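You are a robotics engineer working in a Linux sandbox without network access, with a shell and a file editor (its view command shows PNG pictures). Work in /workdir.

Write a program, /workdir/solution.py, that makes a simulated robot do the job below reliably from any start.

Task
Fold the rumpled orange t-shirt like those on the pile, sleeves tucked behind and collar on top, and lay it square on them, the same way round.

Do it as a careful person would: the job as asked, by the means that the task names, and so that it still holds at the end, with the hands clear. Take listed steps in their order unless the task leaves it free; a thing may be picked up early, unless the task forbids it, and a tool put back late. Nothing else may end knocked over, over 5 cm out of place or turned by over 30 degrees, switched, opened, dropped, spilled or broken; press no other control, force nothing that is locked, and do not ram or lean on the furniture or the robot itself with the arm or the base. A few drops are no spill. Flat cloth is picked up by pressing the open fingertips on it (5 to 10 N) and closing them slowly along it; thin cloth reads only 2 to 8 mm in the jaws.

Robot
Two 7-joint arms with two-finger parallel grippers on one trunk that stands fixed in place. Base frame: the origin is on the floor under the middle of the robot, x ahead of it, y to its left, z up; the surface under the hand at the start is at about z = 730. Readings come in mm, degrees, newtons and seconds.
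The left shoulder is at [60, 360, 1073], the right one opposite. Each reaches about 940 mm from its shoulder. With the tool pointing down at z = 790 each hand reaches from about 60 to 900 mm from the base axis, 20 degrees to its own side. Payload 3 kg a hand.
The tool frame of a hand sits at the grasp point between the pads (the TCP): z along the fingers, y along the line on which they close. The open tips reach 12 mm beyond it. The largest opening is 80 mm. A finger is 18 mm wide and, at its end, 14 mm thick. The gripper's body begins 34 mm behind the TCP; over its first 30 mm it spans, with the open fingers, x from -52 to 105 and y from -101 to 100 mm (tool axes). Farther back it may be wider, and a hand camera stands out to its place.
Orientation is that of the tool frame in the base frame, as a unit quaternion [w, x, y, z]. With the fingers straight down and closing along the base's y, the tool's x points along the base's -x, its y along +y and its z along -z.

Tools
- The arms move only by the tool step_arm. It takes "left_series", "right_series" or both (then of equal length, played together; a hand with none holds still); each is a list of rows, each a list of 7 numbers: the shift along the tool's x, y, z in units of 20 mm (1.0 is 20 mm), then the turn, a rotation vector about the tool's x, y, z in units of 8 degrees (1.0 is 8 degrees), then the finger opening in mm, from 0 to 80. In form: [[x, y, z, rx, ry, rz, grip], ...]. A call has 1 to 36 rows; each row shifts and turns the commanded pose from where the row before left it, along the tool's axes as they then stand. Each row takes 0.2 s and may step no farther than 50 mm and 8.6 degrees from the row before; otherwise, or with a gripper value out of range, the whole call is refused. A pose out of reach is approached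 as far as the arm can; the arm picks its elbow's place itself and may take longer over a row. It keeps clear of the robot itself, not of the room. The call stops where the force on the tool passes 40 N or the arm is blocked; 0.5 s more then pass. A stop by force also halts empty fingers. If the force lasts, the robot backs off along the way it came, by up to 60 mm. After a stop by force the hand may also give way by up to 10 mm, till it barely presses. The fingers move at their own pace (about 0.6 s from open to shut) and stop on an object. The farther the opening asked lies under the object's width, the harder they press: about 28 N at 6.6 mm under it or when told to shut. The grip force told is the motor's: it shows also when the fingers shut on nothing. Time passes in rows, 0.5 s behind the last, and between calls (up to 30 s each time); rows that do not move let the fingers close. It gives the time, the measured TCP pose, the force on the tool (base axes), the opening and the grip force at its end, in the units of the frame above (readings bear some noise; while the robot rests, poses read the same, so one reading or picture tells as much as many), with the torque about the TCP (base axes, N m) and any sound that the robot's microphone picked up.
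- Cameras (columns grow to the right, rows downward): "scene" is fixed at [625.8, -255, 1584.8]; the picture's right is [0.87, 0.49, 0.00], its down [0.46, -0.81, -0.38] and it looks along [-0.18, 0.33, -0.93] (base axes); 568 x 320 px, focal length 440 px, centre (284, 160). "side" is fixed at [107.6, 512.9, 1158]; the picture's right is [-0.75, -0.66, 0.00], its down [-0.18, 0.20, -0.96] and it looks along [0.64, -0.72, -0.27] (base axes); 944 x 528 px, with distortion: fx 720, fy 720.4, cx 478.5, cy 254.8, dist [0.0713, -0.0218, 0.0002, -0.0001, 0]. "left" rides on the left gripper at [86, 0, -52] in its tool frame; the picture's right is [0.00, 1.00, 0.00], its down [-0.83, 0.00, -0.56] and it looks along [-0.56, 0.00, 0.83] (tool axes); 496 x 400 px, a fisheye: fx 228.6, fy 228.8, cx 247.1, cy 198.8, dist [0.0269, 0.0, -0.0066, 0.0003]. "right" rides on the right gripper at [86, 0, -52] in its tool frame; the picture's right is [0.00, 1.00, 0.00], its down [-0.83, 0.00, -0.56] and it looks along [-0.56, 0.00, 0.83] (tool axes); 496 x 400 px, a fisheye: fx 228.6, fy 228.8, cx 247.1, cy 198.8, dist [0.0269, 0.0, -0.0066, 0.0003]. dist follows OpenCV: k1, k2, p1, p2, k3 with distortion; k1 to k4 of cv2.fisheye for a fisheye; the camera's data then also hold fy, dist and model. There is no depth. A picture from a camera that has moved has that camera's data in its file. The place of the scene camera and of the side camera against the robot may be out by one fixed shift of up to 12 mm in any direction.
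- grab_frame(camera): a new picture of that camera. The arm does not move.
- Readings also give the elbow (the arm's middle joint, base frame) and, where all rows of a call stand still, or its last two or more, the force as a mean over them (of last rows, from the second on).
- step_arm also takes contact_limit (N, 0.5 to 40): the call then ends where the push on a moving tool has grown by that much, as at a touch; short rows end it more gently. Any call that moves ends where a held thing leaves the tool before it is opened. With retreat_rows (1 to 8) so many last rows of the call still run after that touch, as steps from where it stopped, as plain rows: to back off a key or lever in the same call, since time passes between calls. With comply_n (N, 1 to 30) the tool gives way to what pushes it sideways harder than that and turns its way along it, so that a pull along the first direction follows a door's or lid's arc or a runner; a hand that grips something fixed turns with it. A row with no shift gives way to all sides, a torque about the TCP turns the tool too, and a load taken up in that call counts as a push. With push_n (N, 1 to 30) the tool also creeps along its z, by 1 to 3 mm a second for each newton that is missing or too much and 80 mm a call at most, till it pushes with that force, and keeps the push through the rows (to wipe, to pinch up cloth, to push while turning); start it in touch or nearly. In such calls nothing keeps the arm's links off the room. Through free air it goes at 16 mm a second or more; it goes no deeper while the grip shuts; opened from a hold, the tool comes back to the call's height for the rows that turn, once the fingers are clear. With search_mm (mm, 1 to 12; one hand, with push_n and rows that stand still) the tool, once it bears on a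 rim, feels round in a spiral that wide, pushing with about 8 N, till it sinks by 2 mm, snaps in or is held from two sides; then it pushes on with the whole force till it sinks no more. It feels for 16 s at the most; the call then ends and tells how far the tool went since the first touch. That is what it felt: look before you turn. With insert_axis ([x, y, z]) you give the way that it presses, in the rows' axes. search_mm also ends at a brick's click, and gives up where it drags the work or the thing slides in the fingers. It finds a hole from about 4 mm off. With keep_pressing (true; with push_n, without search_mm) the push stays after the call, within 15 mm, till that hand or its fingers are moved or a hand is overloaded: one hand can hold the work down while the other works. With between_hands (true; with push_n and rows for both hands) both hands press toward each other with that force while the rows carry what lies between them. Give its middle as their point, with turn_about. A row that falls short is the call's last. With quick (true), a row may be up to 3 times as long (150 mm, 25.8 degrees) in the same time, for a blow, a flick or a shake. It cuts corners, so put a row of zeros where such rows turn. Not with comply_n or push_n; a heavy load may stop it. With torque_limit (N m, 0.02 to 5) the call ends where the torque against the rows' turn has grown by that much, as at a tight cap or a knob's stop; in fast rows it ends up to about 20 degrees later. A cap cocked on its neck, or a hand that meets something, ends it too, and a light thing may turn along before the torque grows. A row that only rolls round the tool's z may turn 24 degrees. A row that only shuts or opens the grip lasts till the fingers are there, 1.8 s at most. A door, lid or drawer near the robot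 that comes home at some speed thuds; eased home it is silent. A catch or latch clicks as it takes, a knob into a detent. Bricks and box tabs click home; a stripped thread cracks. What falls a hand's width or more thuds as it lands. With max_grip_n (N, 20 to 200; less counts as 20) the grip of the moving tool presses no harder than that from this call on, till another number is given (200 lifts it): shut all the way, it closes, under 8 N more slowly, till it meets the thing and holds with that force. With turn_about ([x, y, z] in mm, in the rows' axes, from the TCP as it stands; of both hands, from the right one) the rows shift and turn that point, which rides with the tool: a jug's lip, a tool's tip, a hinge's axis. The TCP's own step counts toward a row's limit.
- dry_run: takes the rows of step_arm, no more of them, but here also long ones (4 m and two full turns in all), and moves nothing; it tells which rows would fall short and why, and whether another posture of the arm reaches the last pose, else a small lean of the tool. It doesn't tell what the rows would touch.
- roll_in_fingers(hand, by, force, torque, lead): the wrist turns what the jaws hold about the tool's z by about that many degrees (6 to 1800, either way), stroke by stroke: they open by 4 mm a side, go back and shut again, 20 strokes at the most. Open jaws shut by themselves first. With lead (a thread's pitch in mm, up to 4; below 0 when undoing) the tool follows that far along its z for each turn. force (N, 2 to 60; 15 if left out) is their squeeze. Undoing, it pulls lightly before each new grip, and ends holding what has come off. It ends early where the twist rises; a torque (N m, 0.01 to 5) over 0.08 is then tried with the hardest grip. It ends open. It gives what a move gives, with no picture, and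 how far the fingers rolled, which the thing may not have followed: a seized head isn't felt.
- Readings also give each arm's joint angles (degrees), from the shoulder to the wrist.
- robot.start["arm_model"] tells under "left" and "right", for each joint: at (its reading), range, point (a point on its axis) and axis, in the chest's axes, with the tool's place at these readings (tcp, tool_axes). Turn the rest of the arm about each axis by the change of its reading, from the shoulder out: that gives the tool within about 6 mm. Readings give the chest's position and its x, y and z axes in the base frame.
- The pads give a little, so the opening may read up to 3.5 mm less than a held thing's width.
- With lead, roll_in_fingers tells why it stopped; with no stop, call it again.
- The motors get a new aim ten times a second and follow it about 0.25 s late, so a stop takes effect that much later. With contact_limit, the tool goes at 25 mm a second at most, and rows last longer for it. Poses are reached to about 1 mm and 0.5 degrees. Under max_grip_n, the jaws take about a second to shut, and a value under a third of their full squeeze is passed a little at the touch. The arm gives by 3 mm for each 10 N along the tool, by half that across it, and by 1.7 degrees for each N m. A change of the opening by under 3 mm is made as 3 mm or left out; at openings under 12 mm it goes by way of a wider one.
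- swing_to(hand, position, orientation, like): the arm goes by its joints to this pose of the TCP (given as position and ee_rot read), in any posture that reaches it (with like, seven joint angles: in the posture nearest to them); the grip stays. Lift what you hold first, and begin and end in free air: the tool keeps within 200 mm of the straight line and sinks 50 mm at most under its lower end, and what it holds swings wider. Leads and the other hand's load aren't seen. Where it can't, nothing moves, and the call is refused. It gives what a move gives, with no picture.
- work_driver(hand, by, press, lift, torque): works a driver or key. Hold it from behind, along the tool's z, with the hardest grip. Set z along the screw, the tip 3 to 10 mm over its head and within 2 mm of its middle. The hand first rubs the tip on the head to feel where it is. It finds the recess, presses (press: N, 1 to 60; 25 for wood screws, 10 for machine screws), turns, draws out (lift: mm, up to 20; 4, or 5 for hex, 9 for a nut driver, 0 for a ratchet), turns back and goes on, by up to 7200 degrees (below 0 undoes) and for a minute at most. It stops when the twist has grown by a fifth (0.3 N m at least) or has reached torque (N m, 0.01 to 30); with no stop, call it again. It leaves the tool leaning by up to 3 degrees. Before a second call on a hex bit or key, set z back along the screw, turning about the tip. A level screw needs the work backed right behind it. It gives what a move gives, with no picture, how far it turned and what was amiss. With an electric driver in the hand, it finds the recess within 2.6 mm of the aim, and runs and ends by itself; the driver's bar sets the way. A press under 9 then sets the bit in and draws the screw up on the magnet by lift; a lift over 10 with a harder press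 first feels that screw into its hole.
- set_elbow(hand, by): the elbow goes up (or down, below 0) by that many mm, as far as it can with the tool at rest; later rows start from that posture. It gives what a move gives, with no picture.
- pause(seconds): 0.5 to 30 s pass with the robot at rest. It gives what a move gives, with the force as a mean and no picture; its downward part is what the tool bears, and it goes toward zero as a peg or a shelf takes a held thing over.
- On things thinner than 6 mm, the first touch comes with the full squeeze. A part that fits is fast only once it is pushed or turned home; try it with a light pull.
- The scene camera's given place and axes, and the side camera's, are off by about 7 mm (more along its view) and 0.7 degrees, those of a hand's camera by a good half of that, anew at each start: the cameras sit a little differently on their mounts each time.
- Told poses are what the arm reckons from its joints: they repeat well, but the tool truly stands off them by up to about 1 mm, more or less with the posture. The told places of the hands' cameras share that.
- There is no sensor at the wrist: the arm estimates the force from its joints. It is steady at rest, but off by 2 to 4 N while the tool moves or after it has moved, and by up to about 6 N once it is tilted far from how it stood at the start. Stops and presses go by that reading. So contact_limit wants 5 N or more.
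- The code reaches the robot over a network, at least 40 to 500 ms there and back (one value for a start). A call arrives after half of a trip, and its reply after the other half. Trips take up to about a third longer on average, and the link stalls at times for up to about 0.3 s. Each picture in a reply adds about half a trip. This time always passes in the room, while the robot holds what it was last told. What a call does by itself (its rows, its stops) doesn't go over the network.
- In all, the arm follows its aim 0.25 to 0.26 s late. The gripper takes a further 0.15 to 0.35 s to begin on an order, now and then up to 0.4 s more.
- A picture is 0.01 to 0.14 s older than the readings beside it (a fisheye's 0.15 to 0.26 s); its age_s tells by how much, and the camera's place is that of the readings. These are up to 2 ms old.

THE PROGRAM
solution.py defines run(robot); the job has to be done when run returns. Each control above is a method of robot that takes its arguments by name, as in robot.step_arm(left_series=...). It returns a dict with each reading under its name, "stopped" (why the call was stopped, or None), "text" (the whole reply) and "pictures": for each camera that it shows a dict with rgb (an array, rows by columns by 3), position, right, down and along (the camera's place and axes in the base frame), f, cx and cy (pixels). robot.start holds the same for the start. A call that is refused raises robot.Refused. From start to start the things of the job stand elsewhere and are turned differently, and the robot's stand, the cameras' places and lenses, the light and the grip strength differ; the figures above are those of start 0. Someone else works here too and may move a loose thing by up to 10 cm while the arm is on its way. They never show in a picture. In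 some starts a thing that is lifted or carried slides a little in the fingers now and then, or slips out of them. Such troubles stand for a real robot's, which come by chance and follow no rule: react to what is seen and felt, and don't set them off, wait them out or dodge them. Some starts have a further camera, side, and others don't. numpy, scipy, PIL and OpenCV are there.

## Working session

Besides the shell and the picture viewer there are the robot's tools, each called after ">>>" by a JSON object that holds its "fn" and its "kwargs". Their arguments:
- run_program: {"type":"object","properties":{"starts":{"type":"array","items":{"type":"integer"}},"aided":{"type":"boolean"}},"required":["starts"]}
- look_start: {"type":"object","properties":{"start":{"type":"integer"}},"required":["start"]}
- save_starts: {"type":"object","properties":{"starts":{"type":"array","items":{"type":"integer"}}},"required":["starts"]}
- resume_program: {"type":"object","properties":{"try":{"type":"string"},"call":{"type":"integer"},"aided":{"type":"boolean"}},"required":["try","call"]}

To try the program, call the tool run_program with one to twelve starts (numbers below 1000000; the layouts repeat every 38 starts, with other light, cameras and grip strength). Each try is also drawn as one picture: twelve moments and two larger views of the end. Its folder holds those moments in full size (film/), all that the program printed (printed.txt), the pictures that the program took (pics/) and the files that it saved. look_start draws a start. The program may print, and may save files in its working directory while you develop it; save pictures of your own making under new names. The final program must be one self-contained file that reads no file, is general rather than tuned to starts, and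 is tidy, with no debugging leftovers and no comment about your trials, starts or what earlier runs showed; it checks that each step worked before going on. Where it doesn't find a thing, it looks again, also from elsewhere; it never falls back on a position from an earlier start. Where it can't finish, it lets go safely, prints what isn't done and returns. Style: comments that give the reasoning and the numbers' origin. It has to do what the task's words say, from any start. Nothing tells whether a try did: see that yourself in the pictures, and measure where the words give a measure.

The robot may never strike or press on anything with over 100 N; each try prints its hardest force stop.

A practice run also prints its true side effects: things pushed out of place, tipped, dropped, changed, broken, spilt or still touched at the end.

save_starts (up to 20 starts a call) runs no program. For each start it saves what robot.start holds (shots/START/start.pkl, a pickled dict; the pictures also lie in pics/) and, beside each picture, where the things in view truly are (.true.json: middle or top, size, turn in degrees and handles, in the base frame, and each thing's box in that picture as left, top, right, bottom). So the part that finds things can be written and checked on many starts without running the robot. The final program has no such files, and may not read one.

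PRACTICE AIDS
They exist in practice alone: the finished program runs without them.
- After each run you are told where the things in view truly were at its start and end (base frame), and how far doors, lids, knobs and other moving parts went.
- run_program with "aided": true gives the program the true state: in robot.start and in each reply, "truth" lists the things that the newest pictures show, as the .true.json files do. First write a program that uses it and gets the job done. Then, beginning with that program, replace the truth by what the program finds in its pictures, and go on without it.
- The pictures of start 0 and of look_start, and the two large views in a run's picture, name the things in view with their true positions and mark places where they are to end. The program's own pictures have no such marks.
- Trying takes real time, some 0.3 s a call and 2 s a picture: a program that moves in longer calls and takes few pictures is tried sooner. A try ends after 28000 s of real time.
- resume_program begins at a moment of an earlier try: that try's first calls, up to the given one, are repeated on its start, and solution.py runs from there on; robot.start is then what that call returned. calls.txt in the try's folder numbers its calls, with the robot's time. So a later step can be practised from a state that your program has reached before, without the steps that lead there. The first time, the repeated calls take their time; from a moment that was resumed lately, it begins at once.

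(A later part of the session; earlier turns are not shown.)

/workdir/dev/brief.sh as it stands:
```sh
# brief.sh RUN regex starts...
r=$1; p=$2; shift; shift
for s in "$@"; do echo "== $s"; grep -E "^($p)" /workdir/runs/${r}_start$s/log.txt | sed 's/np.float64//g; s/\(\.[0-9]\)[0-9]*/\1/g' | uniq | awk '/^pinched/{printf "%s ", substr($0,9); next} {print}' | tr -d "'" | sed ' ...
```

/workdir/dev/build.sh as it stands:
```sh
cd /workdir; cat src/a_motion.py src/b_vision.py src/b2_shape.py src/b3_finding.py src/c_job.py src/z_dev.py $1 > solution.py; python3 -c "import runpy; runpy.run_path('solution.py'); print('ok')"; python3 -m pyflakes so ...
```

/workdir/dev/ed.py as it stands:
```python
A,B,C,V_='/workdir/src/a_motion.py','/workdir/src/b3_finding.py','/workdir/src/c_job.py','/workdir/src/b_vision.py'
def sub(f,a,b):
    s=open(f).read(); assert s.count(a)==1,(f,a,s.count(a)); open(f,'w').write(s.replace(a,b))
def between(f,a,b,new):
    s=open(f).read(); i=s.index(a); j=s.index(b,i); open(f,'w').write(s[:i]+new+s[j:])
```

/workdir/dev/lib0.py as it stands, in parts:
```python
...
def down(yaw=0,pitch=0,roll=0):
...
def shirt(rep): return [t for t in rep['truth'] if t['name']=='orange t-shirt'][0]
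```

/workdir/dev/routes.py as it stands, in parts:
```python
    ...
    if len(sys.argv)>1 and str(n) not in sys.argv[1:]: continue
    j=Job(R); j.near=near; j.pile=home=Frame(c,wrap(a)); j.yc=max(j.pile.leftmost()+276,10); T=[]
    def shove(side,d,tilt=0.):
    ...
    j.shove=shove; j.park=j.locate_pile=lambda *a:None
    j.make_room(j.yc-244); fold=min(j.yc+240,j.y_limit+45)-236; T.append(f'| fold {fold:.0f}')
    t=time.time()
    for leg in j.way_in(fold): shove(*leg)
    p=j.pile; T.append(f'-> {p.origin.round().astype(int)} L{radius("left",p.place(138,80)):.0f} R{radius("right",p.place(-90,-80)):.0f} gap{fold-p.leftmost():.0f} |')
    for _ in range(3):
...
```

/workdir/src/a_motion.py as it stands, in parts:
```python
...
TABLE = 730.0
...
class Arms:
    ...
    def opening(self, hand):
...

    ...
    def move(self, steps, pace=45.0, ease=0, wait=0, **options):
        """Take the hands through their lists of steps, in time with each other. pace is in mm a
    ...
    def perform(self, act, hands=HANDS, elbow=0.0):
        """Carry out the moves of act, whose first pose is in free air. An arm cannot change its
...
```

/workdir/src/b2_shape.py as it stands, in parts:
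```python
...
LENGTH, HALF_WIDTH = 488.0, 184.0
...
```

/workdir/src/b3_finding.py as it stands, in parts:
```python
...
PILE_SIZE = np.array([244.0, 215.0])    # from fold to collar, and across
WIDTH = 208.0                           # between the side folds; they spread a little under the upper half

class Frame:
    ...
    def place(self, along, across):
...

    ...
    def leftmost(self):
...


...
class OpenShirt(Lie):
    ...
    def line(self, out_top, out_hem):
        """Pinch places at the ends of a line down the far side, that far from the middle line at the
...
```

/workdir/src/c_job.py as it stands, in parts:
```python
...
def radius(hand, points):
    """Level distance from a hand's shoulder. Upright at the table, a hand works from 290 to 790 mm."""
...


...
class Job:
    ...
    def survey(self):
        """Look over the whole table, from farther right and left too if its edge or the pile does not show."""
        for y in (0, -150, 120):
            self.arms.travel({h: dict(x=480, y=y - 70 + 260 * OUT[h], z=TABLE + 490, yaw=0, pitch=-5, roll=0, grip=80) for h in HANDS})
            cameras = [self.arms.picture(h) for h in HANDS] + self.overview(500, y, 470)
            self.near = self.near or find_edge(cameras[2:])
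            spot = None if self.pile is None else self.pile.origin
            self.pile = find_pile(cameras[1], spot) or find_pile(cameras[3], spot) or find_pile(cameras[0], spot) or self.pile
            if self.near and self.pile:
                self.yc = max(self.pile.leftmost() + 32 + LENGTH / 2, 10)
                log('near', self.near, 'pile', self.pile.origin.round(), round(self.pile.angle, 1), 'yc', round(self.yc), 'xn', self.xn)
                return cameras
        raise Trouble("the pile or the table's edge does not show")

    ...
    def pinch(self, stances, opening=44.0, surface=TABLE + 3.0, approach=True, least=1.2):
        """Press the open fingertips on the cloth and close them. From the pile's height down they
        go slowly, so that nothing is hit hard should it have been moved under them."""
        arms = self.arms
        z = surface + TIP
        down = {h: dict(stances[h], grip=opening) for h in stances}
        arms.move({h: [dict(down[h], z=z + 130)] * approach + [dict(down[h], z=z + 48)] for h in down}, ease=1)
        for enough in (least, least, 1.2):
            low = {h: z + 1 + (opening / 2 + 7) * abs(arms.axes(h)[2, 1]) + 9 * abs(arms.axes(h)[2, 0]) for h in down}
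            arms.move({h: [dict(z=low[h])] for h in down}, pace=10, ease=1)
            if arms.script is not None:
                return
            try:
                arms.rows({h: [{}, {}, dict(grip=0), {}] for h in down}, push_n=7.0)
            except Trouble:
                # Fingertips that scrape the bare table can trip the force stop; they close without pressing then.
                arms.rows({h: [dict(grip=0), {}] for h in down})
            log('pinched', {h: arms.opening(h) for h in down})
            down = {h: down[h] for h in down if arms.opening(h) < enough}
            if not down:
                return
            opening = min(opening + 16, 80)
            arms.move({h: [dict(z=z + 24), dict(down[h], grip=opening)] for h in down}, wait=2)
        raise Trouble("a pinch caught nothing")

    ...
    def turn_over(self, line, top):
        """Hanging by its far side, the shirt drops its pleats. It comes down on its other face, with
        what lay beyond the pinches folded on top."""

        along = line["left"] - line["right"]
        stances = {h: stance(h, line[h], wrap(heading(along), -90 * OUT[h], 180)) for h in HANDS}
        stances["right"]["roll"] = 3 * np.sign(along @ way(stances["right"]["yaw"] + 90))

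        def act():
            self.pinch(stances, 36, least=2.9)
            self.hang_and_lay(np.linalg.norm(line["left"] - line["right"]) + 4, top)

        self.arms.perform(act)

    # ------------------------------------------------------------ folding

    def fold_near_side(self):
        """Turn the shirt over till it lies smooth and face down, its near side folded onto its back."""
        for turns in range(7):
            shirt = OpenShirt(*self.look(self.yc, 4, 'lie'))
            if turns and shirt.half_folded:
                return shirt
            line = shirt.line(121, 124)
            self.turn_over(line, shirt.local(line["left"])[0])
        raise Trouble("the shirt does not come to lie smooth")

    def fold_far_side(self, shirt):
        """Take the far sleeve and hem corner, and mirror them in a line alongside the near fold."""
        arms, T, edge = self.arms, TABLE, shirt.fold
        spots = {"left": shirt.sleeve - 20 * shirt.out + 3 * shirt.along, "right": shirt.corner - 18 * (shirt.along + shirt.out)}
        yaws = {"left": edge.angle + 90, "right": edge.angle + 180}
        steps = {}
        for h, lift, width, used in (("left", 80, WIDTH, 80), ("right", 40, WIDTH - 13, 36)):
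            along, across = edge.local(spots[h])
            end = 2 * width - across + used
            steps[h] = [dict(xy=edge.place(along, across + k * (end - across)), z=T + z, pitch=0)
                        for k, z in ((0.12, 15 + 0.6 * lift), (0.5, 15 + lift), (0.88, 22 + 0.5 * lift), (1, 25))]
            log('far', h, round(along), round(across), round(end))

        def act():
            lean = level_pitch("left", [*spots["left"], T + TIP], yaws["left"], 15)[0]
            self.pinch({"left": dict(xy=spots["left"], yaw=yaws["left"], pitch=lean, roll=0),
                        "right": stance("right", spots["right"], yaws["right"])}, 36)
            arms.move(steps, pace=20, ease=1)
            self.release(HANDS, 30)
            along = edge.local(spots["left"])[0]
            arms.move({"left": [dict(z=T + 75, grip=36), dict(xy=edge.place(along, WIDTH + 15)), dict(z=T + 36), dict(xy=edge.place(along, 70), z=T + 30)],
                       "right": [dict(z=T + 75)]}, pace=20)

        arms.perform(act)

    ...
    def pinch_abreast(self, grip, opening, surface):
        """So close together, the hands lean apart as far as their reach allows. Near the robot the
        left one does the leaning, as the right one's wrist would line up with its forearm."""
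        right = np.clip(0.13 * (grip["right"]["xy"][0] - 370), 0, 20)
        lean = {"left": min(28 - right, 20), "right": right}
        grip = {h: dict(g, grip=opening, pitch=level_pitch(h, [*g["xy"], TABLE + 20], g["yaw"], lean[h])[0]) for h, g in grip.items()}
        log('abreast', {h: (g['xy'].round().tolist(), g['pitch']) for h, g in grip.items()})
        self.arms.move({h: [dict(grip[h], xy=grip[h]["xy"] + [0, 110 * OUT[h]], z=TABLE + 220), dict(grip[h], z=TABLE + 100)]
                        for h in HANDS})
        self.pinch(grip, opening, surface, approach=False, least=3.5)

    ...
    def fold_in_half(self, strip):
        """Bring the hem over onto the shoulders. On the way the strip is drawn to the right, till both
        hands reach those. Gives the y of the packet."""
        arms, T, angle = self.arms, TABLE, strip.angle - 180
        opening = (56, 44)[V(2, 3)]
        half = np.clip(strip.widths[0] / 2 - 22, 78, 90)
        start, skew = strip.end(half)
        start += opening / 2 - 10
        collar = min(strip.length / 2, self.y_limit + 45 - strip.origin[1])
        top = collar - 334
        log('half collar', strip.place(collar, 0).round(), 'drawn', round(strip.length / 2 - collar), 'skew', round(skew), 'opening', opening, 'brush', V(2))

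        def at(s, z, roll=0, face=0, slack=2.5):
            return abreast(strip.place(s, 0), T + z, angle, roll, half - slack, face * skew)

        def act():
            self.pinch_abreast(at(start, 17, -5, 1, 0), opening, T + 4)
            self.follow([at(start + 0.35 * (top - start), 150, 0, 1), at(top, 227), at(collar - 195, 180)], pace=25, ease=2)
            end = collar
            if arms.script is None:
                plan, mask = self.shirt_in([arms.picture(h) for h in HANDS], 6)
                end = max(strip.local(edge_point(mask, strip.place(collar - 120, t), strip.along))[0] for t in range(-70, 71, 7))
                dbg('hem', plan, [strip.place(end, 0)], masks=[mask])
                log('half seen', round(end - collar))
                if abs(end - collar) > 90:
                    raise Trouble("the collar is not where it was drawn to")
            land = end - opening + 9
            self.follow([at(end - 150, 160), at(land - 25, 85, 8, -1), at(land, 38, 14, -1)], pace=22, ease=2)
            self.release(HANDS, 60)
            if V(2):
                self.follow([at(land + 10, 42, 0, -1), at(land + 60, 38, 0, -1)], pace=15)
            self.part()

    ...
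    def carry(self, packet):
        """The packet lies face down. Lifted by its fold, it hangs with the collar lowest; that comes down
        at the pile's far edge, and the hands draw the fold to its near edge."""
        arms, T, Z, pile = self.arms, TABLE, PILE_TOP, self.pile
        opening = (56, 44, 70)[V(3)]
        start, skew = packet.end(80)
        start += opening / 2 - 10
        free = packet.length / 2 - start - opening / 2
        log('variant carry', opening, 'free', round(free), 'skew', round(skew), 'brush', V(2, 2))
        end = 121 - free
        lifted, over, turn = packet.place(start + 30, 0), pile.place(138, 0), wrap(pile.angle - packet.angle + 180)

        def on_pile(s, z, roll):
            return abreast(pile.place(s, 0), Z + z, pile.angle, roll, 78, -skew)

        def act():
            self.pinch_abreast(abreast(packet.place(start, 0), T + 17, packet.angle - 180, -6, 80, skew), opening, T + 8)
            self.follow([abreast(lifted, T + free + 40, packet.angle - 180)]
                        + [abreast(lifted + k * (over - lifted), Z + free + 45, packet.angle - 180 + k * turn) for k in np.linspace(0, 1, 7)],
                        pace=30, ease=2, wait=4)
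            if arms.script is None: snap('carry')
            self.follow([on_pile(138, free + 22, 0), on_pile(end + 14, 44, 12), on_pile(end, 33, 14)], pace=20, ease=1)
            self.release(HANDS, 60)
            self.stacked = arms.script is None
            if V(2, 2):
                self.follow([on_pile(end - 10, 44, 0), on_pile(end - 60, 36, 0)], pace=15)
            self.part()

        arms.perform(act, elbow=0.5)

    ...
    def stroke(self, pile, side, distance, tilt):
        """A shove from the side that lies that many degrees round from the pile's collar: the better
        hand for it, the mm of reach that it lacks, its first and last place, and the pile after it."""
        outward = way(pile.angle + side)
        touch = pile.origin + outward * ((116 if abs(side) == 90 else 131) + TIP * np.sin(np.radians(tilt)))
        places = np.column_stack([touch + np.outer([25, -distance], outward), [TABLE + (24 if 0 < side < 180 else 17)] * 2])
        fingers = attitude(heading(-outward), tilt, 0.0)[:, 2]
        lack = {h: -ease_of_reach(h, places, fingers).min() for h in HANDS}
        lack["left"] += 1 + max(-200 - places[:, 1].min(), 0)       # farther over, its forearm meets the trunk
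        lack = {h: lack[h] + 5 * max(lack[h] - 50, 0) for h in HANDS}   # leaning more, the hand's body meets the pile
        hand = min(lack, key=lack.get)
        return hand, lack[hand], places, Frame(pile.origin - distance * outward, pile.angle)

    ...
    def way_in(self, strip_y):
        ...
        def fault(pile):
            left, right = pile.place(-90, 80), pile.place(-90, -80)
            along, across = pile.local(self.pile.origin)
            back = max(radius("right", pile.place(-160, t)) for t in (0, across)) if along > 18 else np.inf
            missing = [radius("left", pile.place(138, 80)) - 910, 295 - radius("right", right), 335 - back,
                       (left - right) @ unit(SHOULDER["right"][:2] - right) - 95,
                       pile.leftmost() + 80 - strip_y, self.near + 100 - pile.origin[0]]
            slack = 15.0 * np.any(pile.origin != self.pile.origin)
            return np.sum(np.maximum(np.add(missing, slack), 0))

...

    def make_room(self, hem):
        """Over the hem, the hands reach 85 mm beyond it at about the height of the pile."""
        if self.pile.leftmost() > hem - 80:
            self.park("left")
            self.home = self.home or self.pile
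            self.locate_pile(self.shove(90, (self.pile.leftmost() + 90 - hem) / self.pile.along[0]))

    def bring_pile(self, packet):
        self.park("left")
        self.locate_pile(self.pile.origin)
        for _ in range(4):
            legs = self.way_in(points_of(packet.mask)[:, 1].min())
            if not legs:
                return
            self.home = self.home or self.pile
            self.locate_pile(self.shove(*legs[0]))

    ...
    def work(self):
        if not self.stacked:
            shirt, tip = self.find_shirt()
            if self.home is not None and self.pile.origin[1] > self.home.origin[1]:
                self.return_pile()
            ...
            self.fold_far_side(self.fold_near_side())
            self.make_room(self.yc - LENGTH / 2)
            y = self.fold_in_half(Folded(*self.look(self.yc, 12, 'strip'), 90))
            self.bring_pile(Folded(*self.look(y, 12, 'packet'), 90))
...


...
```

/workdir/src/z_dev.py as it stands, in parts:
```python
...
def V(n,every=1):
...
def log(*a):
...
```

View /workdir/view/a.jpg

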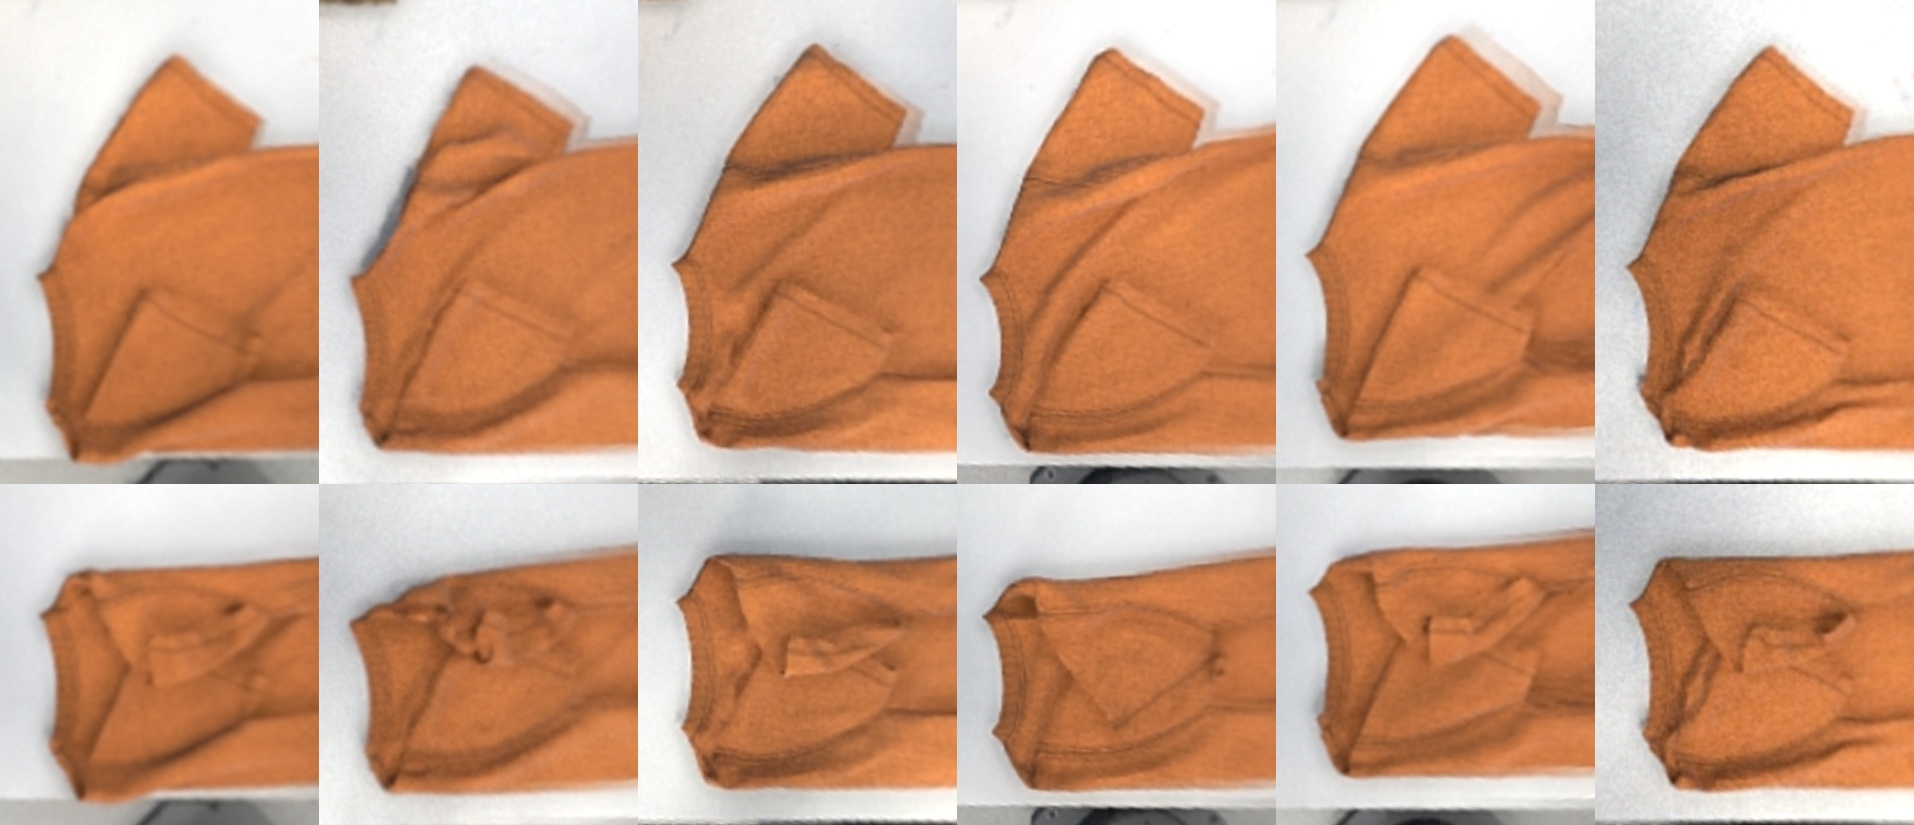

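```bash
cd /workdir && python3 dev/sheet.py 022 0,1 'd\d\d_(tail|diag|lie|strip|hem|packet)' 6 330 0.48 && sh dev/brief.sh 022 'near|lie|diagonal|far|folded|tail|pinched|TROUBLE' 0 1; grep -n -B7 -A1 'passed its' runs/022_start0/log.txt | cut -c1-260 | head -24; grep -B6 -A1 'passed its' runs/021_start0/log.txt | cut -c1-260 | head -12; cat runs/022_start0/printed.txt
```

```text
== 0
near 337.0 pile [ 684. -353.] 1.1 yc 33 xn 367.0
{L4.0} tail [548. -74.] 406
{R4.6} TROUBLE a move fell short: stopped in row 19 (right hand): FORCE [run, work, open_up, lay_diagonal, move, _play]
== 1
near 441.0 pile [ 704. -381.] 30.4 yc 49 xn 471.0
{L3.6} tail [644. -66.] 396
{R2.9} diagonal 702 -138
{L3.6} lie 603 -82 up False length 502 wedge 101 hem 305 True fold [-96, -100, -109, -107, -109, -116, -125, -130] bow 5 span [ 93. 100. 118.] True
{L3.4, R2.9} lie 692 -89 up True length 494 wedge 98 hem 282 True fold [-111, -107, -108, -101, -99, -100, -101, -102] bow 4 span [110. 104.  95.] False
{L3.6, R2.1} {R4.4} lie 567 -85 up False length 499 wedge 103 hem 288 True fold [-91, -100, -106, -101, -104, -111, -115, -122] bow 6 span [ 97.  95. 105.] True
far left 118 342 154
far right 454 269 157
{L3.4, R4.4} folded [541.  41.] 103.6 length 476 widths [179, 207, 208, 199, 192, 175, 178] widest 112 print []
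{L7.1, R3.1} {R72.2} folded [528. 135.] 104.6 length 272 widths [113, 202, 204, 192, 182, 180, 184] widest 113 print []
folded [528. 135.] 104.4 length 272 widths [113, 202, 204, 190, 181, 179, 182] widest 112 print []
{L2.9, R4.2} {L3.1} {L2.7} 
12-#12 [123s t=32.1] step 19  | l [516,330,1020] F[2,-3,0] w3.6 q[28,-13,-24,140,-7,52,9] | r [518,-92,1060] F[0,1,1] w79.9 q[25,2,10,116,-14,70,-50] 
13-#13 pic right corners=[[603,9,732],[537,337,988],[489,317,796],[552,-74,732]] top_z=1021 own_corners=[[567,147,748],[552,-74,732],[464,89,731],[497,330,1014]] lies_open=0.3 neck=[521,247,773] P[686,-355]1
14-tail [548. -74.] 406
15-#14 [203s t=37.1] step 14  | r [543,-52,793] F[1,0,0] w43.9 q[29,31,3,121,-4,28,22] 
16-#15 [263s t=39.2] step 6  | r [543,-52,746] F[1,1,1] w43.9 q[30,38,2,119,-4,23,23] 
17-#16 [347s t=45.7] step 4 {'push_n': 7.0} | r [543,-50,744] F[2,1,7] w4.6 q[29,38,3,119,-4,23,23] 
18-pinched {'right': 4.6}
19:#17 [393s t=50.4] step 21  | l [736,302,1130] F[-1,-2,-2] w3.6 q[23,25,-24,78,10,80,-87] | r [738,-189,1118] F[1,1,0] w4.6 q[16,28,-3,73,1,80,13] stopped in row 19 (right hand): the force on the tool passed its limit at 40 N (the readings are from after the
20:TROUBLE a move fell short: stopped in row 19 (right hand): the force on the tool passed its limit at 40 N (the readings are from after the stop); the commanded pose is now the measured one ['run', 'work', 'open_up', 'lay_diagonal', 'move', '_play']
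21-#18 [405s t=52.3] step 1  | r [738,-189,1119] F[2,1,0] w60.1 q[16,28,-3,73,1,80,13] 
near 337.0 pile [ 684. -353.] 1.1 yc 33 xn 367.0
#7 [17s t=12.5] step 9  | r [430,-560,1128] F[1,0,0] w79.9 q[6,-28,-29,135,-14,71,-106] 
#8 [21s t=15.9] step 12  | l [636,75,794] F[-1,-2,1] w43.9 q[25,39,2,105,-1,35,-75] 
#9 [32s t=18.8] step 6  | l [635,76,746] F[1,-1,-1] w43.9 q[25,45,2,103,-2,32,-75] 
#10 [53s t=21.7] step 4 {'push_n': 7.0} | l [638,76,745] F[1,-3,8] w3.6 q[25,46,2,103,-2,31,-75] 
pinched {'left': 3.6}
#11 [106s t=26.0] step 24  | l [559,-89,1204] F[0,-2,-3] w3.6 q[40,23,2,67,0,90,6] stopped in row 17 (left hand): the force on the tool passed its limit at 40 N (the readings are from after the stop); the commanded pose is now the measured one
TROUBLE a move fell short: stopped in row 17 (left hand): the force on the tool passed its limit at 40 N (the readings are from after the stop); the commanded pose is now the measured one ['run', 'work', 'open_up', 'draw_out', 'move', '_play']
#12 [117s t=28.3] step 1  | r [431,-560,1130] F[1,1,0] w60.1 q[6,-28,-29,135,-14,71,-106] 
Setback: a move fell short: stopped in row 19 (right hand): the force on the tool passed its limit 
Not done: the shirt does not lie folded on the pile.
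```

View /workdir/view/a.jpg

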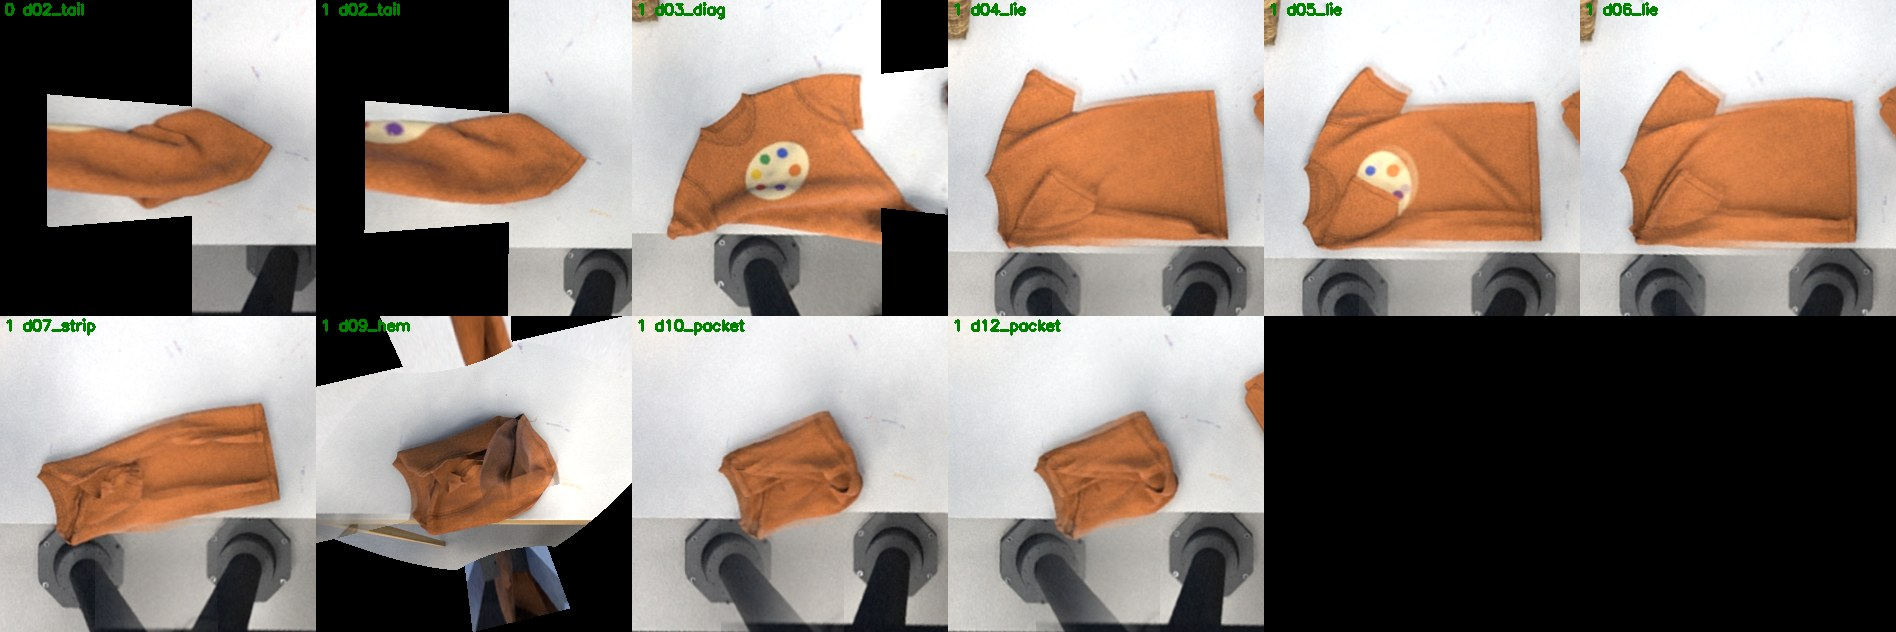

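```bash
cd /workdir && awk '/^far left/{f=1} /^folded/{f=0} f' runs/022_start1/log.txt | sed 's/ q\[[-0-9,]*\]//g' | cut -c1-200; ls runs/022_start1/film; for s in 35 28; do awk '/^far left/{f=1} /^folded/{f=0} f' runs/022_start$s/log.txt | sed 's/ q\[[-0-9,]*\]//g' | cut -c1-200 | grep -A4 pinched; done
```

```text
far left 118 342 154
far right 454 269 157
#61 [842s t=169.5] step 13  | l [806,166,878] F[-1,0,0] w35.9 | r [738,-172,875] F[-1,0,-1] w35.9 
#62 dry every row is in reach
PERFORM fold_far_side 33 {(0.0, 0.0): inf}
#63 [844s t=171.4] step 3  | l [804,165,791] F[-1,-1,0] w35.9 | r [738,-172,792] F[-1,0,0] w35.9 
#64 [848s t=173.5] step 6  | l [805,165,749] F[-2,0,-1] w35.9 | r [739,-172,746] F[0,0,1] w35.9 
#65 [887s t=180.0] step 4 {'push_n': 7.0} | l [806,165,746] F[-3,-1,7] w3.4 | r [740,-171,745] F[-2,-1,7] w4.4 
pinched {'left': 3.4, 'right': 4.4}
#66 [910s t=183.8] step 14  | l [617,161,754] F[0,2,5] w3.4 | r [624,-174,750] F[2,0,2] w4.4 
#67 [924s t=185.7] step 1  | l [615,161,753] F[-1,1,1] w30.2 | r [626,-174,755] F[0,0,0] w30.2 
#68 [949s t=189.8] step 16  | l [533,160,760] F[0,0,0] w36.3 | r [626,-174,805] F[0,1,-1] w30.2 
#69 [966s t=194.0] step 16  | l [431,561,1130] F[-1,0,-3] w36.3 
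#70 [969s t=196.4] swin 0 {'hand': 'left'} | l [430,560,1130] F[1,0,-1] w36.3 
shove 90 67 right 0 [ 633. -260.  754.]
#71 [971s t=198.9] step 7  | r [632,-260,930] F[0,1,0] w80.0 
#72 dry every row is in reach
PERFORM shove 35 {(0.0,): inf}
#73 [974s t=201.4] step 6  | r [633,-260,805] F[-1,1,0] w80.0 
#74 [977s t=203.5] step 6  | r [632,-261,754] F[0,1,0] w80.0 
#75 [983s t=206.2] step 9  | r [679,-339,754] F[-1,0,0] w80.0 
#76 [987s t=208.2] step 5  | r [666,-318,930] F[0,0,-2] w80.0 
#77 [990s t=210.1] step 5  | r [737,-460,1070] F[-1,0,-1] w80.0 
#78 pic right corners=[[688,-168,736],[572,278,737],[404,222,724],[487,-208,732]] top_z=768 own_corners=[[633,-171,739],[528,-192,736],[558,171,739],[532,166,762]] lies_open=0.52 neck=[496,257,732] P[
pile [ 741. -436.] 26.2
#79 [994s t=213.4] step 8  | l [598,249,1129] F[-2,-1,-1] w79.6 | r [596,-150,1130] F[0,0,-2] w80.0 
#80 pic left corners=[[688,-168,736],[572,278,737],[404,222,724],[487,-208,732]] top_z=768 own_corners=[[633,-171,739],[528,-192,736],[558,171,739],[532,166,762]] lies_open=0.52 neck=[496,257,732] 
00_0s.png
01_25s.png
02_44s.png
03_73s.png
04_98s.png
05_126s.png
06_155s.png
07_194s.png
08_244s.png
09_301s.png
10_340s.png
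11_410s.png
pinched {'left': 3.2, 'right': 3.5}
#65 [795s t=144.7] step 14  | l [508,264,753] F[3,-4,6] w3.0 | r [527,-75,752] F[1,-1,2] w3.5 
#66 [820s t=146.7] step 1  | l [507,263,754] F[1,-2,-1] w30.0 | r [528,-76,754] F[-1,0,-1] w30.5 
#67 [844s t=150.5] step 16  | l [428,259,759] F[0,0,-1] w36.2 | r [526,-75,805] F[0,0,-1] w30.5 
#68 [856s t=154.5] step 17  | l [429,560,1131] F[0,-3,0] w35.9 
pinched {'left': 3.6, 'right': 3.4}
#65 [798s t=149.8] step 14  | l [383,289,753] F[0,0,3] w3.6 | r [406,-48,753] F[0,1,2] w3.4 
#66 [807s t=151.1] step 1  | l [384,289,754] F[-1,0,1] w29.4 | r [407,-47,754] F[-1,1,0] w30.4 
#67 [829s t=154.9] step 16  | l [303,289,761] F[-1,1,1] w35.5 | r [407,-48,805] F[0,2,0] w30.4 
#68 [836s t=158.9] step 17  | l [430,559,1130] F[-1,0,0] w35.5 
```

```bash
cd /workdir && cp src/c_job.py dev/c_job_022.py && PYTHONPATH=dev python3 - <<'E'
from ed import *
sub(C,"self.yc = max(self.pile.leftmost() + 32 + LENGTH / 2, 10)","self.yc = max(self.pile.leftmost() + 95 + LENGTH / 2, 130, 0.37 * self.xn)")
sub(C,"down = {h: down[h] for h in down if arms.opening(h) < enough}","down = {h: down[h] for h in down if not enough <= arms.opening(h) < 15}")
sub(C,"[dict(z=z + 24), dict(down[h], grip=opening)]","[dict(z=z + 12, grip=opening), dict(down[h], z=z + 24, grip=opening)]")
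sub(C,"opening = min(opening + 16, 80)\n","opening = min(opening + 12, 80)\n")
sub(C,'''(("left", 80, WIDTH, 80), ("right", 40, WIDTH - 13, 36))''','''(("left", 80, WIDTH + 6, 80), ("right", 40, WIDTH - 11, 36))''')
sub(B,"WIDTH = 208.0 ","WIDTH = 214.0 ")
sub(C,"line = shirt.line(121, 124)","line = shirt.line(121, 127)")
between(C,'''            arms.move({"left": [dict(z=T + 75, grip=36), dict(xy=edge.place(along, WIDTH + 15))''','''        arms.perform(act)

    def follow''','''            log('sleeve brush', V(3))
            brush = [dict(xy=edge.place(along, WIDTH + 10)), dict(z=T + 40), dict(xy=edge.place(along, 95), z=T + 37)] if V(3) else []
            arms.move({"left": [dict(z=T + 75, grip=36)] + brush, "right": [dict(z=T + 75)]}, pace=20)

''')
sub(C,"opening = (56, 44)[V(2, 3)]\n","opening = 58\n")
sub(C,"top = collar - 334","top = collar - 352")
sub(C,", 'opening', opening, 'brush', V(2))",")")
sub(C,'''            if V(2):
                self.follow([at(land + 10, 42, 0, -1), at(land + 60, 38, 0, -1)], pace=15)
''','''            self.follow([at(land + 10, 42, 0, -1), at(land + 60, 38, 0, -1)], pace=15)
''')
sub(C,"opening = (56, 44, 70)[V(3)]","opening = (66, 52)[V(2, 6)]")
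sub(C,"'brush', V(2, 2))","'brush', V(2))")
sub(C,"end = 121 - free","end = 93 - free")
sub(C,"pile.place(138, 0), wrap","pile.place(124, 0), wrap")
sub(C,"on_pile(138, free + 22, 0)","on_pile(124, free + 22, 0)")
sub(C,'''radius("left", pile.place(138, 80))''','''radius("left", pile.place(124, 80))''')
sub(C,'''            if V(2, 2):
                self.follow([on_pile(end - 10, 44, 0), on_pile(end - 60, 36, 0)], pace=15)
''','''            if V(2):
                self.follow([on_pile(end - 10, 50, 0), on_pile(end - 60, 42, 0)], pace=15)
''')
sub(C,"[TABLE + (24 if 0 < side < 180 else 17)] * 2","[TABLE + 24] * 2")
between(C,"    def make_room(self, hem):","    def bring_pile","")
sub(C,"            self.make_room(self.yc - LENGTH / 2)\n","")
sub(C,"least=3.5","least=3.4")
sub('/workdir/dev/routes.py',"j.yc=max(j.pile.leftmost()+276,10)","j.yc=max(j.pile.leftmost()+339,130,0.37*j.xn)")
sub('/workdir/dev/routes.py',"j.make_room(j.yc-244); ","")
sub('/workdir/dev/routes.py',"place(138,80)","place(124,80)")
E
sh dev/build.sh && python3 dev/fake3.py | tail -3; python3 dev/routes.py
```

```text
ok
stack along -220 31 across -40 208 print [([-83.0, 79.0], 1.7)]
faults ["it reaches past the pile's edges", "its print is not where the pile's was"]

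0 340 [ 686 -355] 1 | fold 74 (-41,100)r -> [ 609 -291] L880 R461 gap255 | (90,66)r (180,75)r 0.7s
1 432 [ 703 -377] 31 | fold 138 (-90,180)r -> [ 610 -223] L763 R515 gap206 | (90,180)r 0.4s
2 456 [ 668 -204] -28 | fold 155 (0,40)r -> [ 633 -185] L895 R479 gap188 | (180,40)r 0.4s
3 280 [ 583 -421] 18 | fold 45 -> [ 583 -421] L908 R491 gap326 | 0.4s
4 324 [ 672 -410] -18 | fold 63 (-41,180)r -> [ 579 -256] L879 R413 gap179 | (90,118)r (180,136)r 0.4s
5 380 [ 625 -501] 5 | fold 102 (-90,180)r -> [ 609 -322] L890 R469 gap306 | (90,180)r 0.6s
6 186 [ 484 -540] 10 | fold -21 (-90,160)r -> [ 456 -382] L817 R342 gap234 | (90,160)r 0.4s
7 386 [ 614 -321] -31 | fold 106 (-41,100)r -> [ 583 -226] L887 R420 gap177 | (90,66)r (180,75)r 0.4s
8 296 [ 668 -239] -2 | fold 46 -> [ 668 -239] L902 R517 gap173 | 0.4s
9 342 [ 682 -355] -5 | fold 75 (-41,100)r -> [ 613 -283] L892 R456 gap241 | (90,66)r (180,75)r 0.4s
10 190 [ 381 -311] -3 | fold -18 (-90,40)r (139,120)r -> [ 469 -354] L836 R323 gap222 | (-90,39)r (0,91)r 0.4s
11 488 [ 801 -301] -28 | fold 140 (-41,260)r!11 (90,60)l -> [ 680 -111] L894 R549 gap99 | (90,111)l (180,196)r 0.4s
13 360 [ 650 -586] 16 | fold 88 (-90,220)r -> [ 589 -375] L884 R479 gap326 | (90,220)r 0.4s
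14 240 [ 490 -420] -8 | fold 17 -> [ 490 -420] L913 R353 gap313 | 0.4s
15 336 [ 576 -468] 14 | fold 71 (-90,100)r -> [ 552 -371] L860 R438 gap308 | (90,100)r 0.4s
16 384 [ 568 -424] 1 | fold 105 (-90,80)r -> [ 567 -344] L885 R423 gap339 | (90,80)r 0.4s
17 190 [ 405 -424] 21 | fold -18 -> [ 405 -424] L793 R336 gap262 | 0.4s
18 240 [ 482 -465] -22 | fold 17 (-90,180)r -> [ 549 -298] L894 R377 gap169 | (90,180)r 0.4s
19 404 [ 733 -364] 12 | fold 119 (-90,140)r -> [ 704 -227] L891 R574 gap215 | (90,140)r 0.4s
20 386 [ 638 -348] -3 | fold 106 (-41,60)r -> [ 595 -306] L889 R441 gap299 | (90,39)r (180,45)r 0.4s
21 450 [ 760 -403] 16 | fold 151 (-90,180)r -> [ 710 -230] L888 R587 gap244 | (90,180)r 0.4s
22 390 [ 746 -331] -27 | fold 109 (-41,100)r (0,100)r -> [ 619 -193] L888 R464 gap151 | (90,66)r (180,175)r 0.4s
23 284 [ 588 -497] -19 | fold 46 (-90,80)r (-41,140)r -> [ 544 -300] L885 R373 gap205 | (180,106)r (90,172)r 0.4s
24 290 [ 668 -465] -16 | fold 46 (-41,200)r -> [ 559 -297] L888 R391 gap206 | (180,151)r (90,131)r 0.4s
25 246 [ 459 -276] -28 | fold 21 (-90,40)r -> [ 478 -241] L816 R314 gap109 | (90,40)r 0.4s
26 240 [ 479 -245] 10 | fold 17 -> [ 479 -245] L730 R345 gap135 | 0.4s
27 294 [ 626 -390] -18 | fold 46 (-41,120)r -> [ 564 -287] L889 R395 gap193 | (90,79)r (180,91)r 0.4s
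28 190 [ 391 -209] -12 | fold -18 (139,140)r -> [ 475 -321] L837 R311 gap172 | (-90,92)r (0,106)r 0.4s
29 238 [ 580 -500] -11 | fold 15 (-90,260)r -> [ 630 -245] L895 R469 gap131 | (90,260)r 0.4s
30 388 [ 763 -345] -2 | fold 108 (-41,160)r!32 -> [ 646 -236] L882 R496 gap232 | (90,105)r (180,121)r 0.5s
31 342 [ 631 -445] -7 | fold 75 (-90,60)r (-41,100)r -> [ 571 -311] L885 R413 gap265 | (90,126)r (180,75)r 0.4s
32 390 [ 718 -432] -27 | fold 109 (-41,260)r -> [ 621 -191] L888 R465 gap149 | (90,171)r (180,196)r 0.4s
33 406 [ 749 -349] -29 | fold 120 (-41,120)r (0,100)r -> [ 620 -188] L889 R466 gap155 | (90,79)r (180,191)r 0.4s
34 400 [ 592 -444] 19 | fold 116 (-90,120)r -> [ 553 -331] L819 R440 gap305 | (90,120)r 0.4s
35 336 [ 680 -269] -20 | fold 71 (0,80)r -> [ 605 -242] L893 R439 gap170 | (180,80)r 0.4s
36 382 [ 692 -453] 24 | fold 103 (-90,160)r -> [ 627 -307] L845 R520 gap262 | (90,160)r 0.4s
37 346 [ 647 -403] 8 | fold 78 (-41,80)r -> [ 580 -359] L887 R451 gap314 | (90,52)r (180,60)r 0.5s
```

```bash
cd /workdir && sed -i 's/^_ORDER=.*/_ORDER=[0,3,6,11,13,14,21,22,25,28,29,32]/' src/z_dev.py && sh dev/build.sh
```

```text
ok
```

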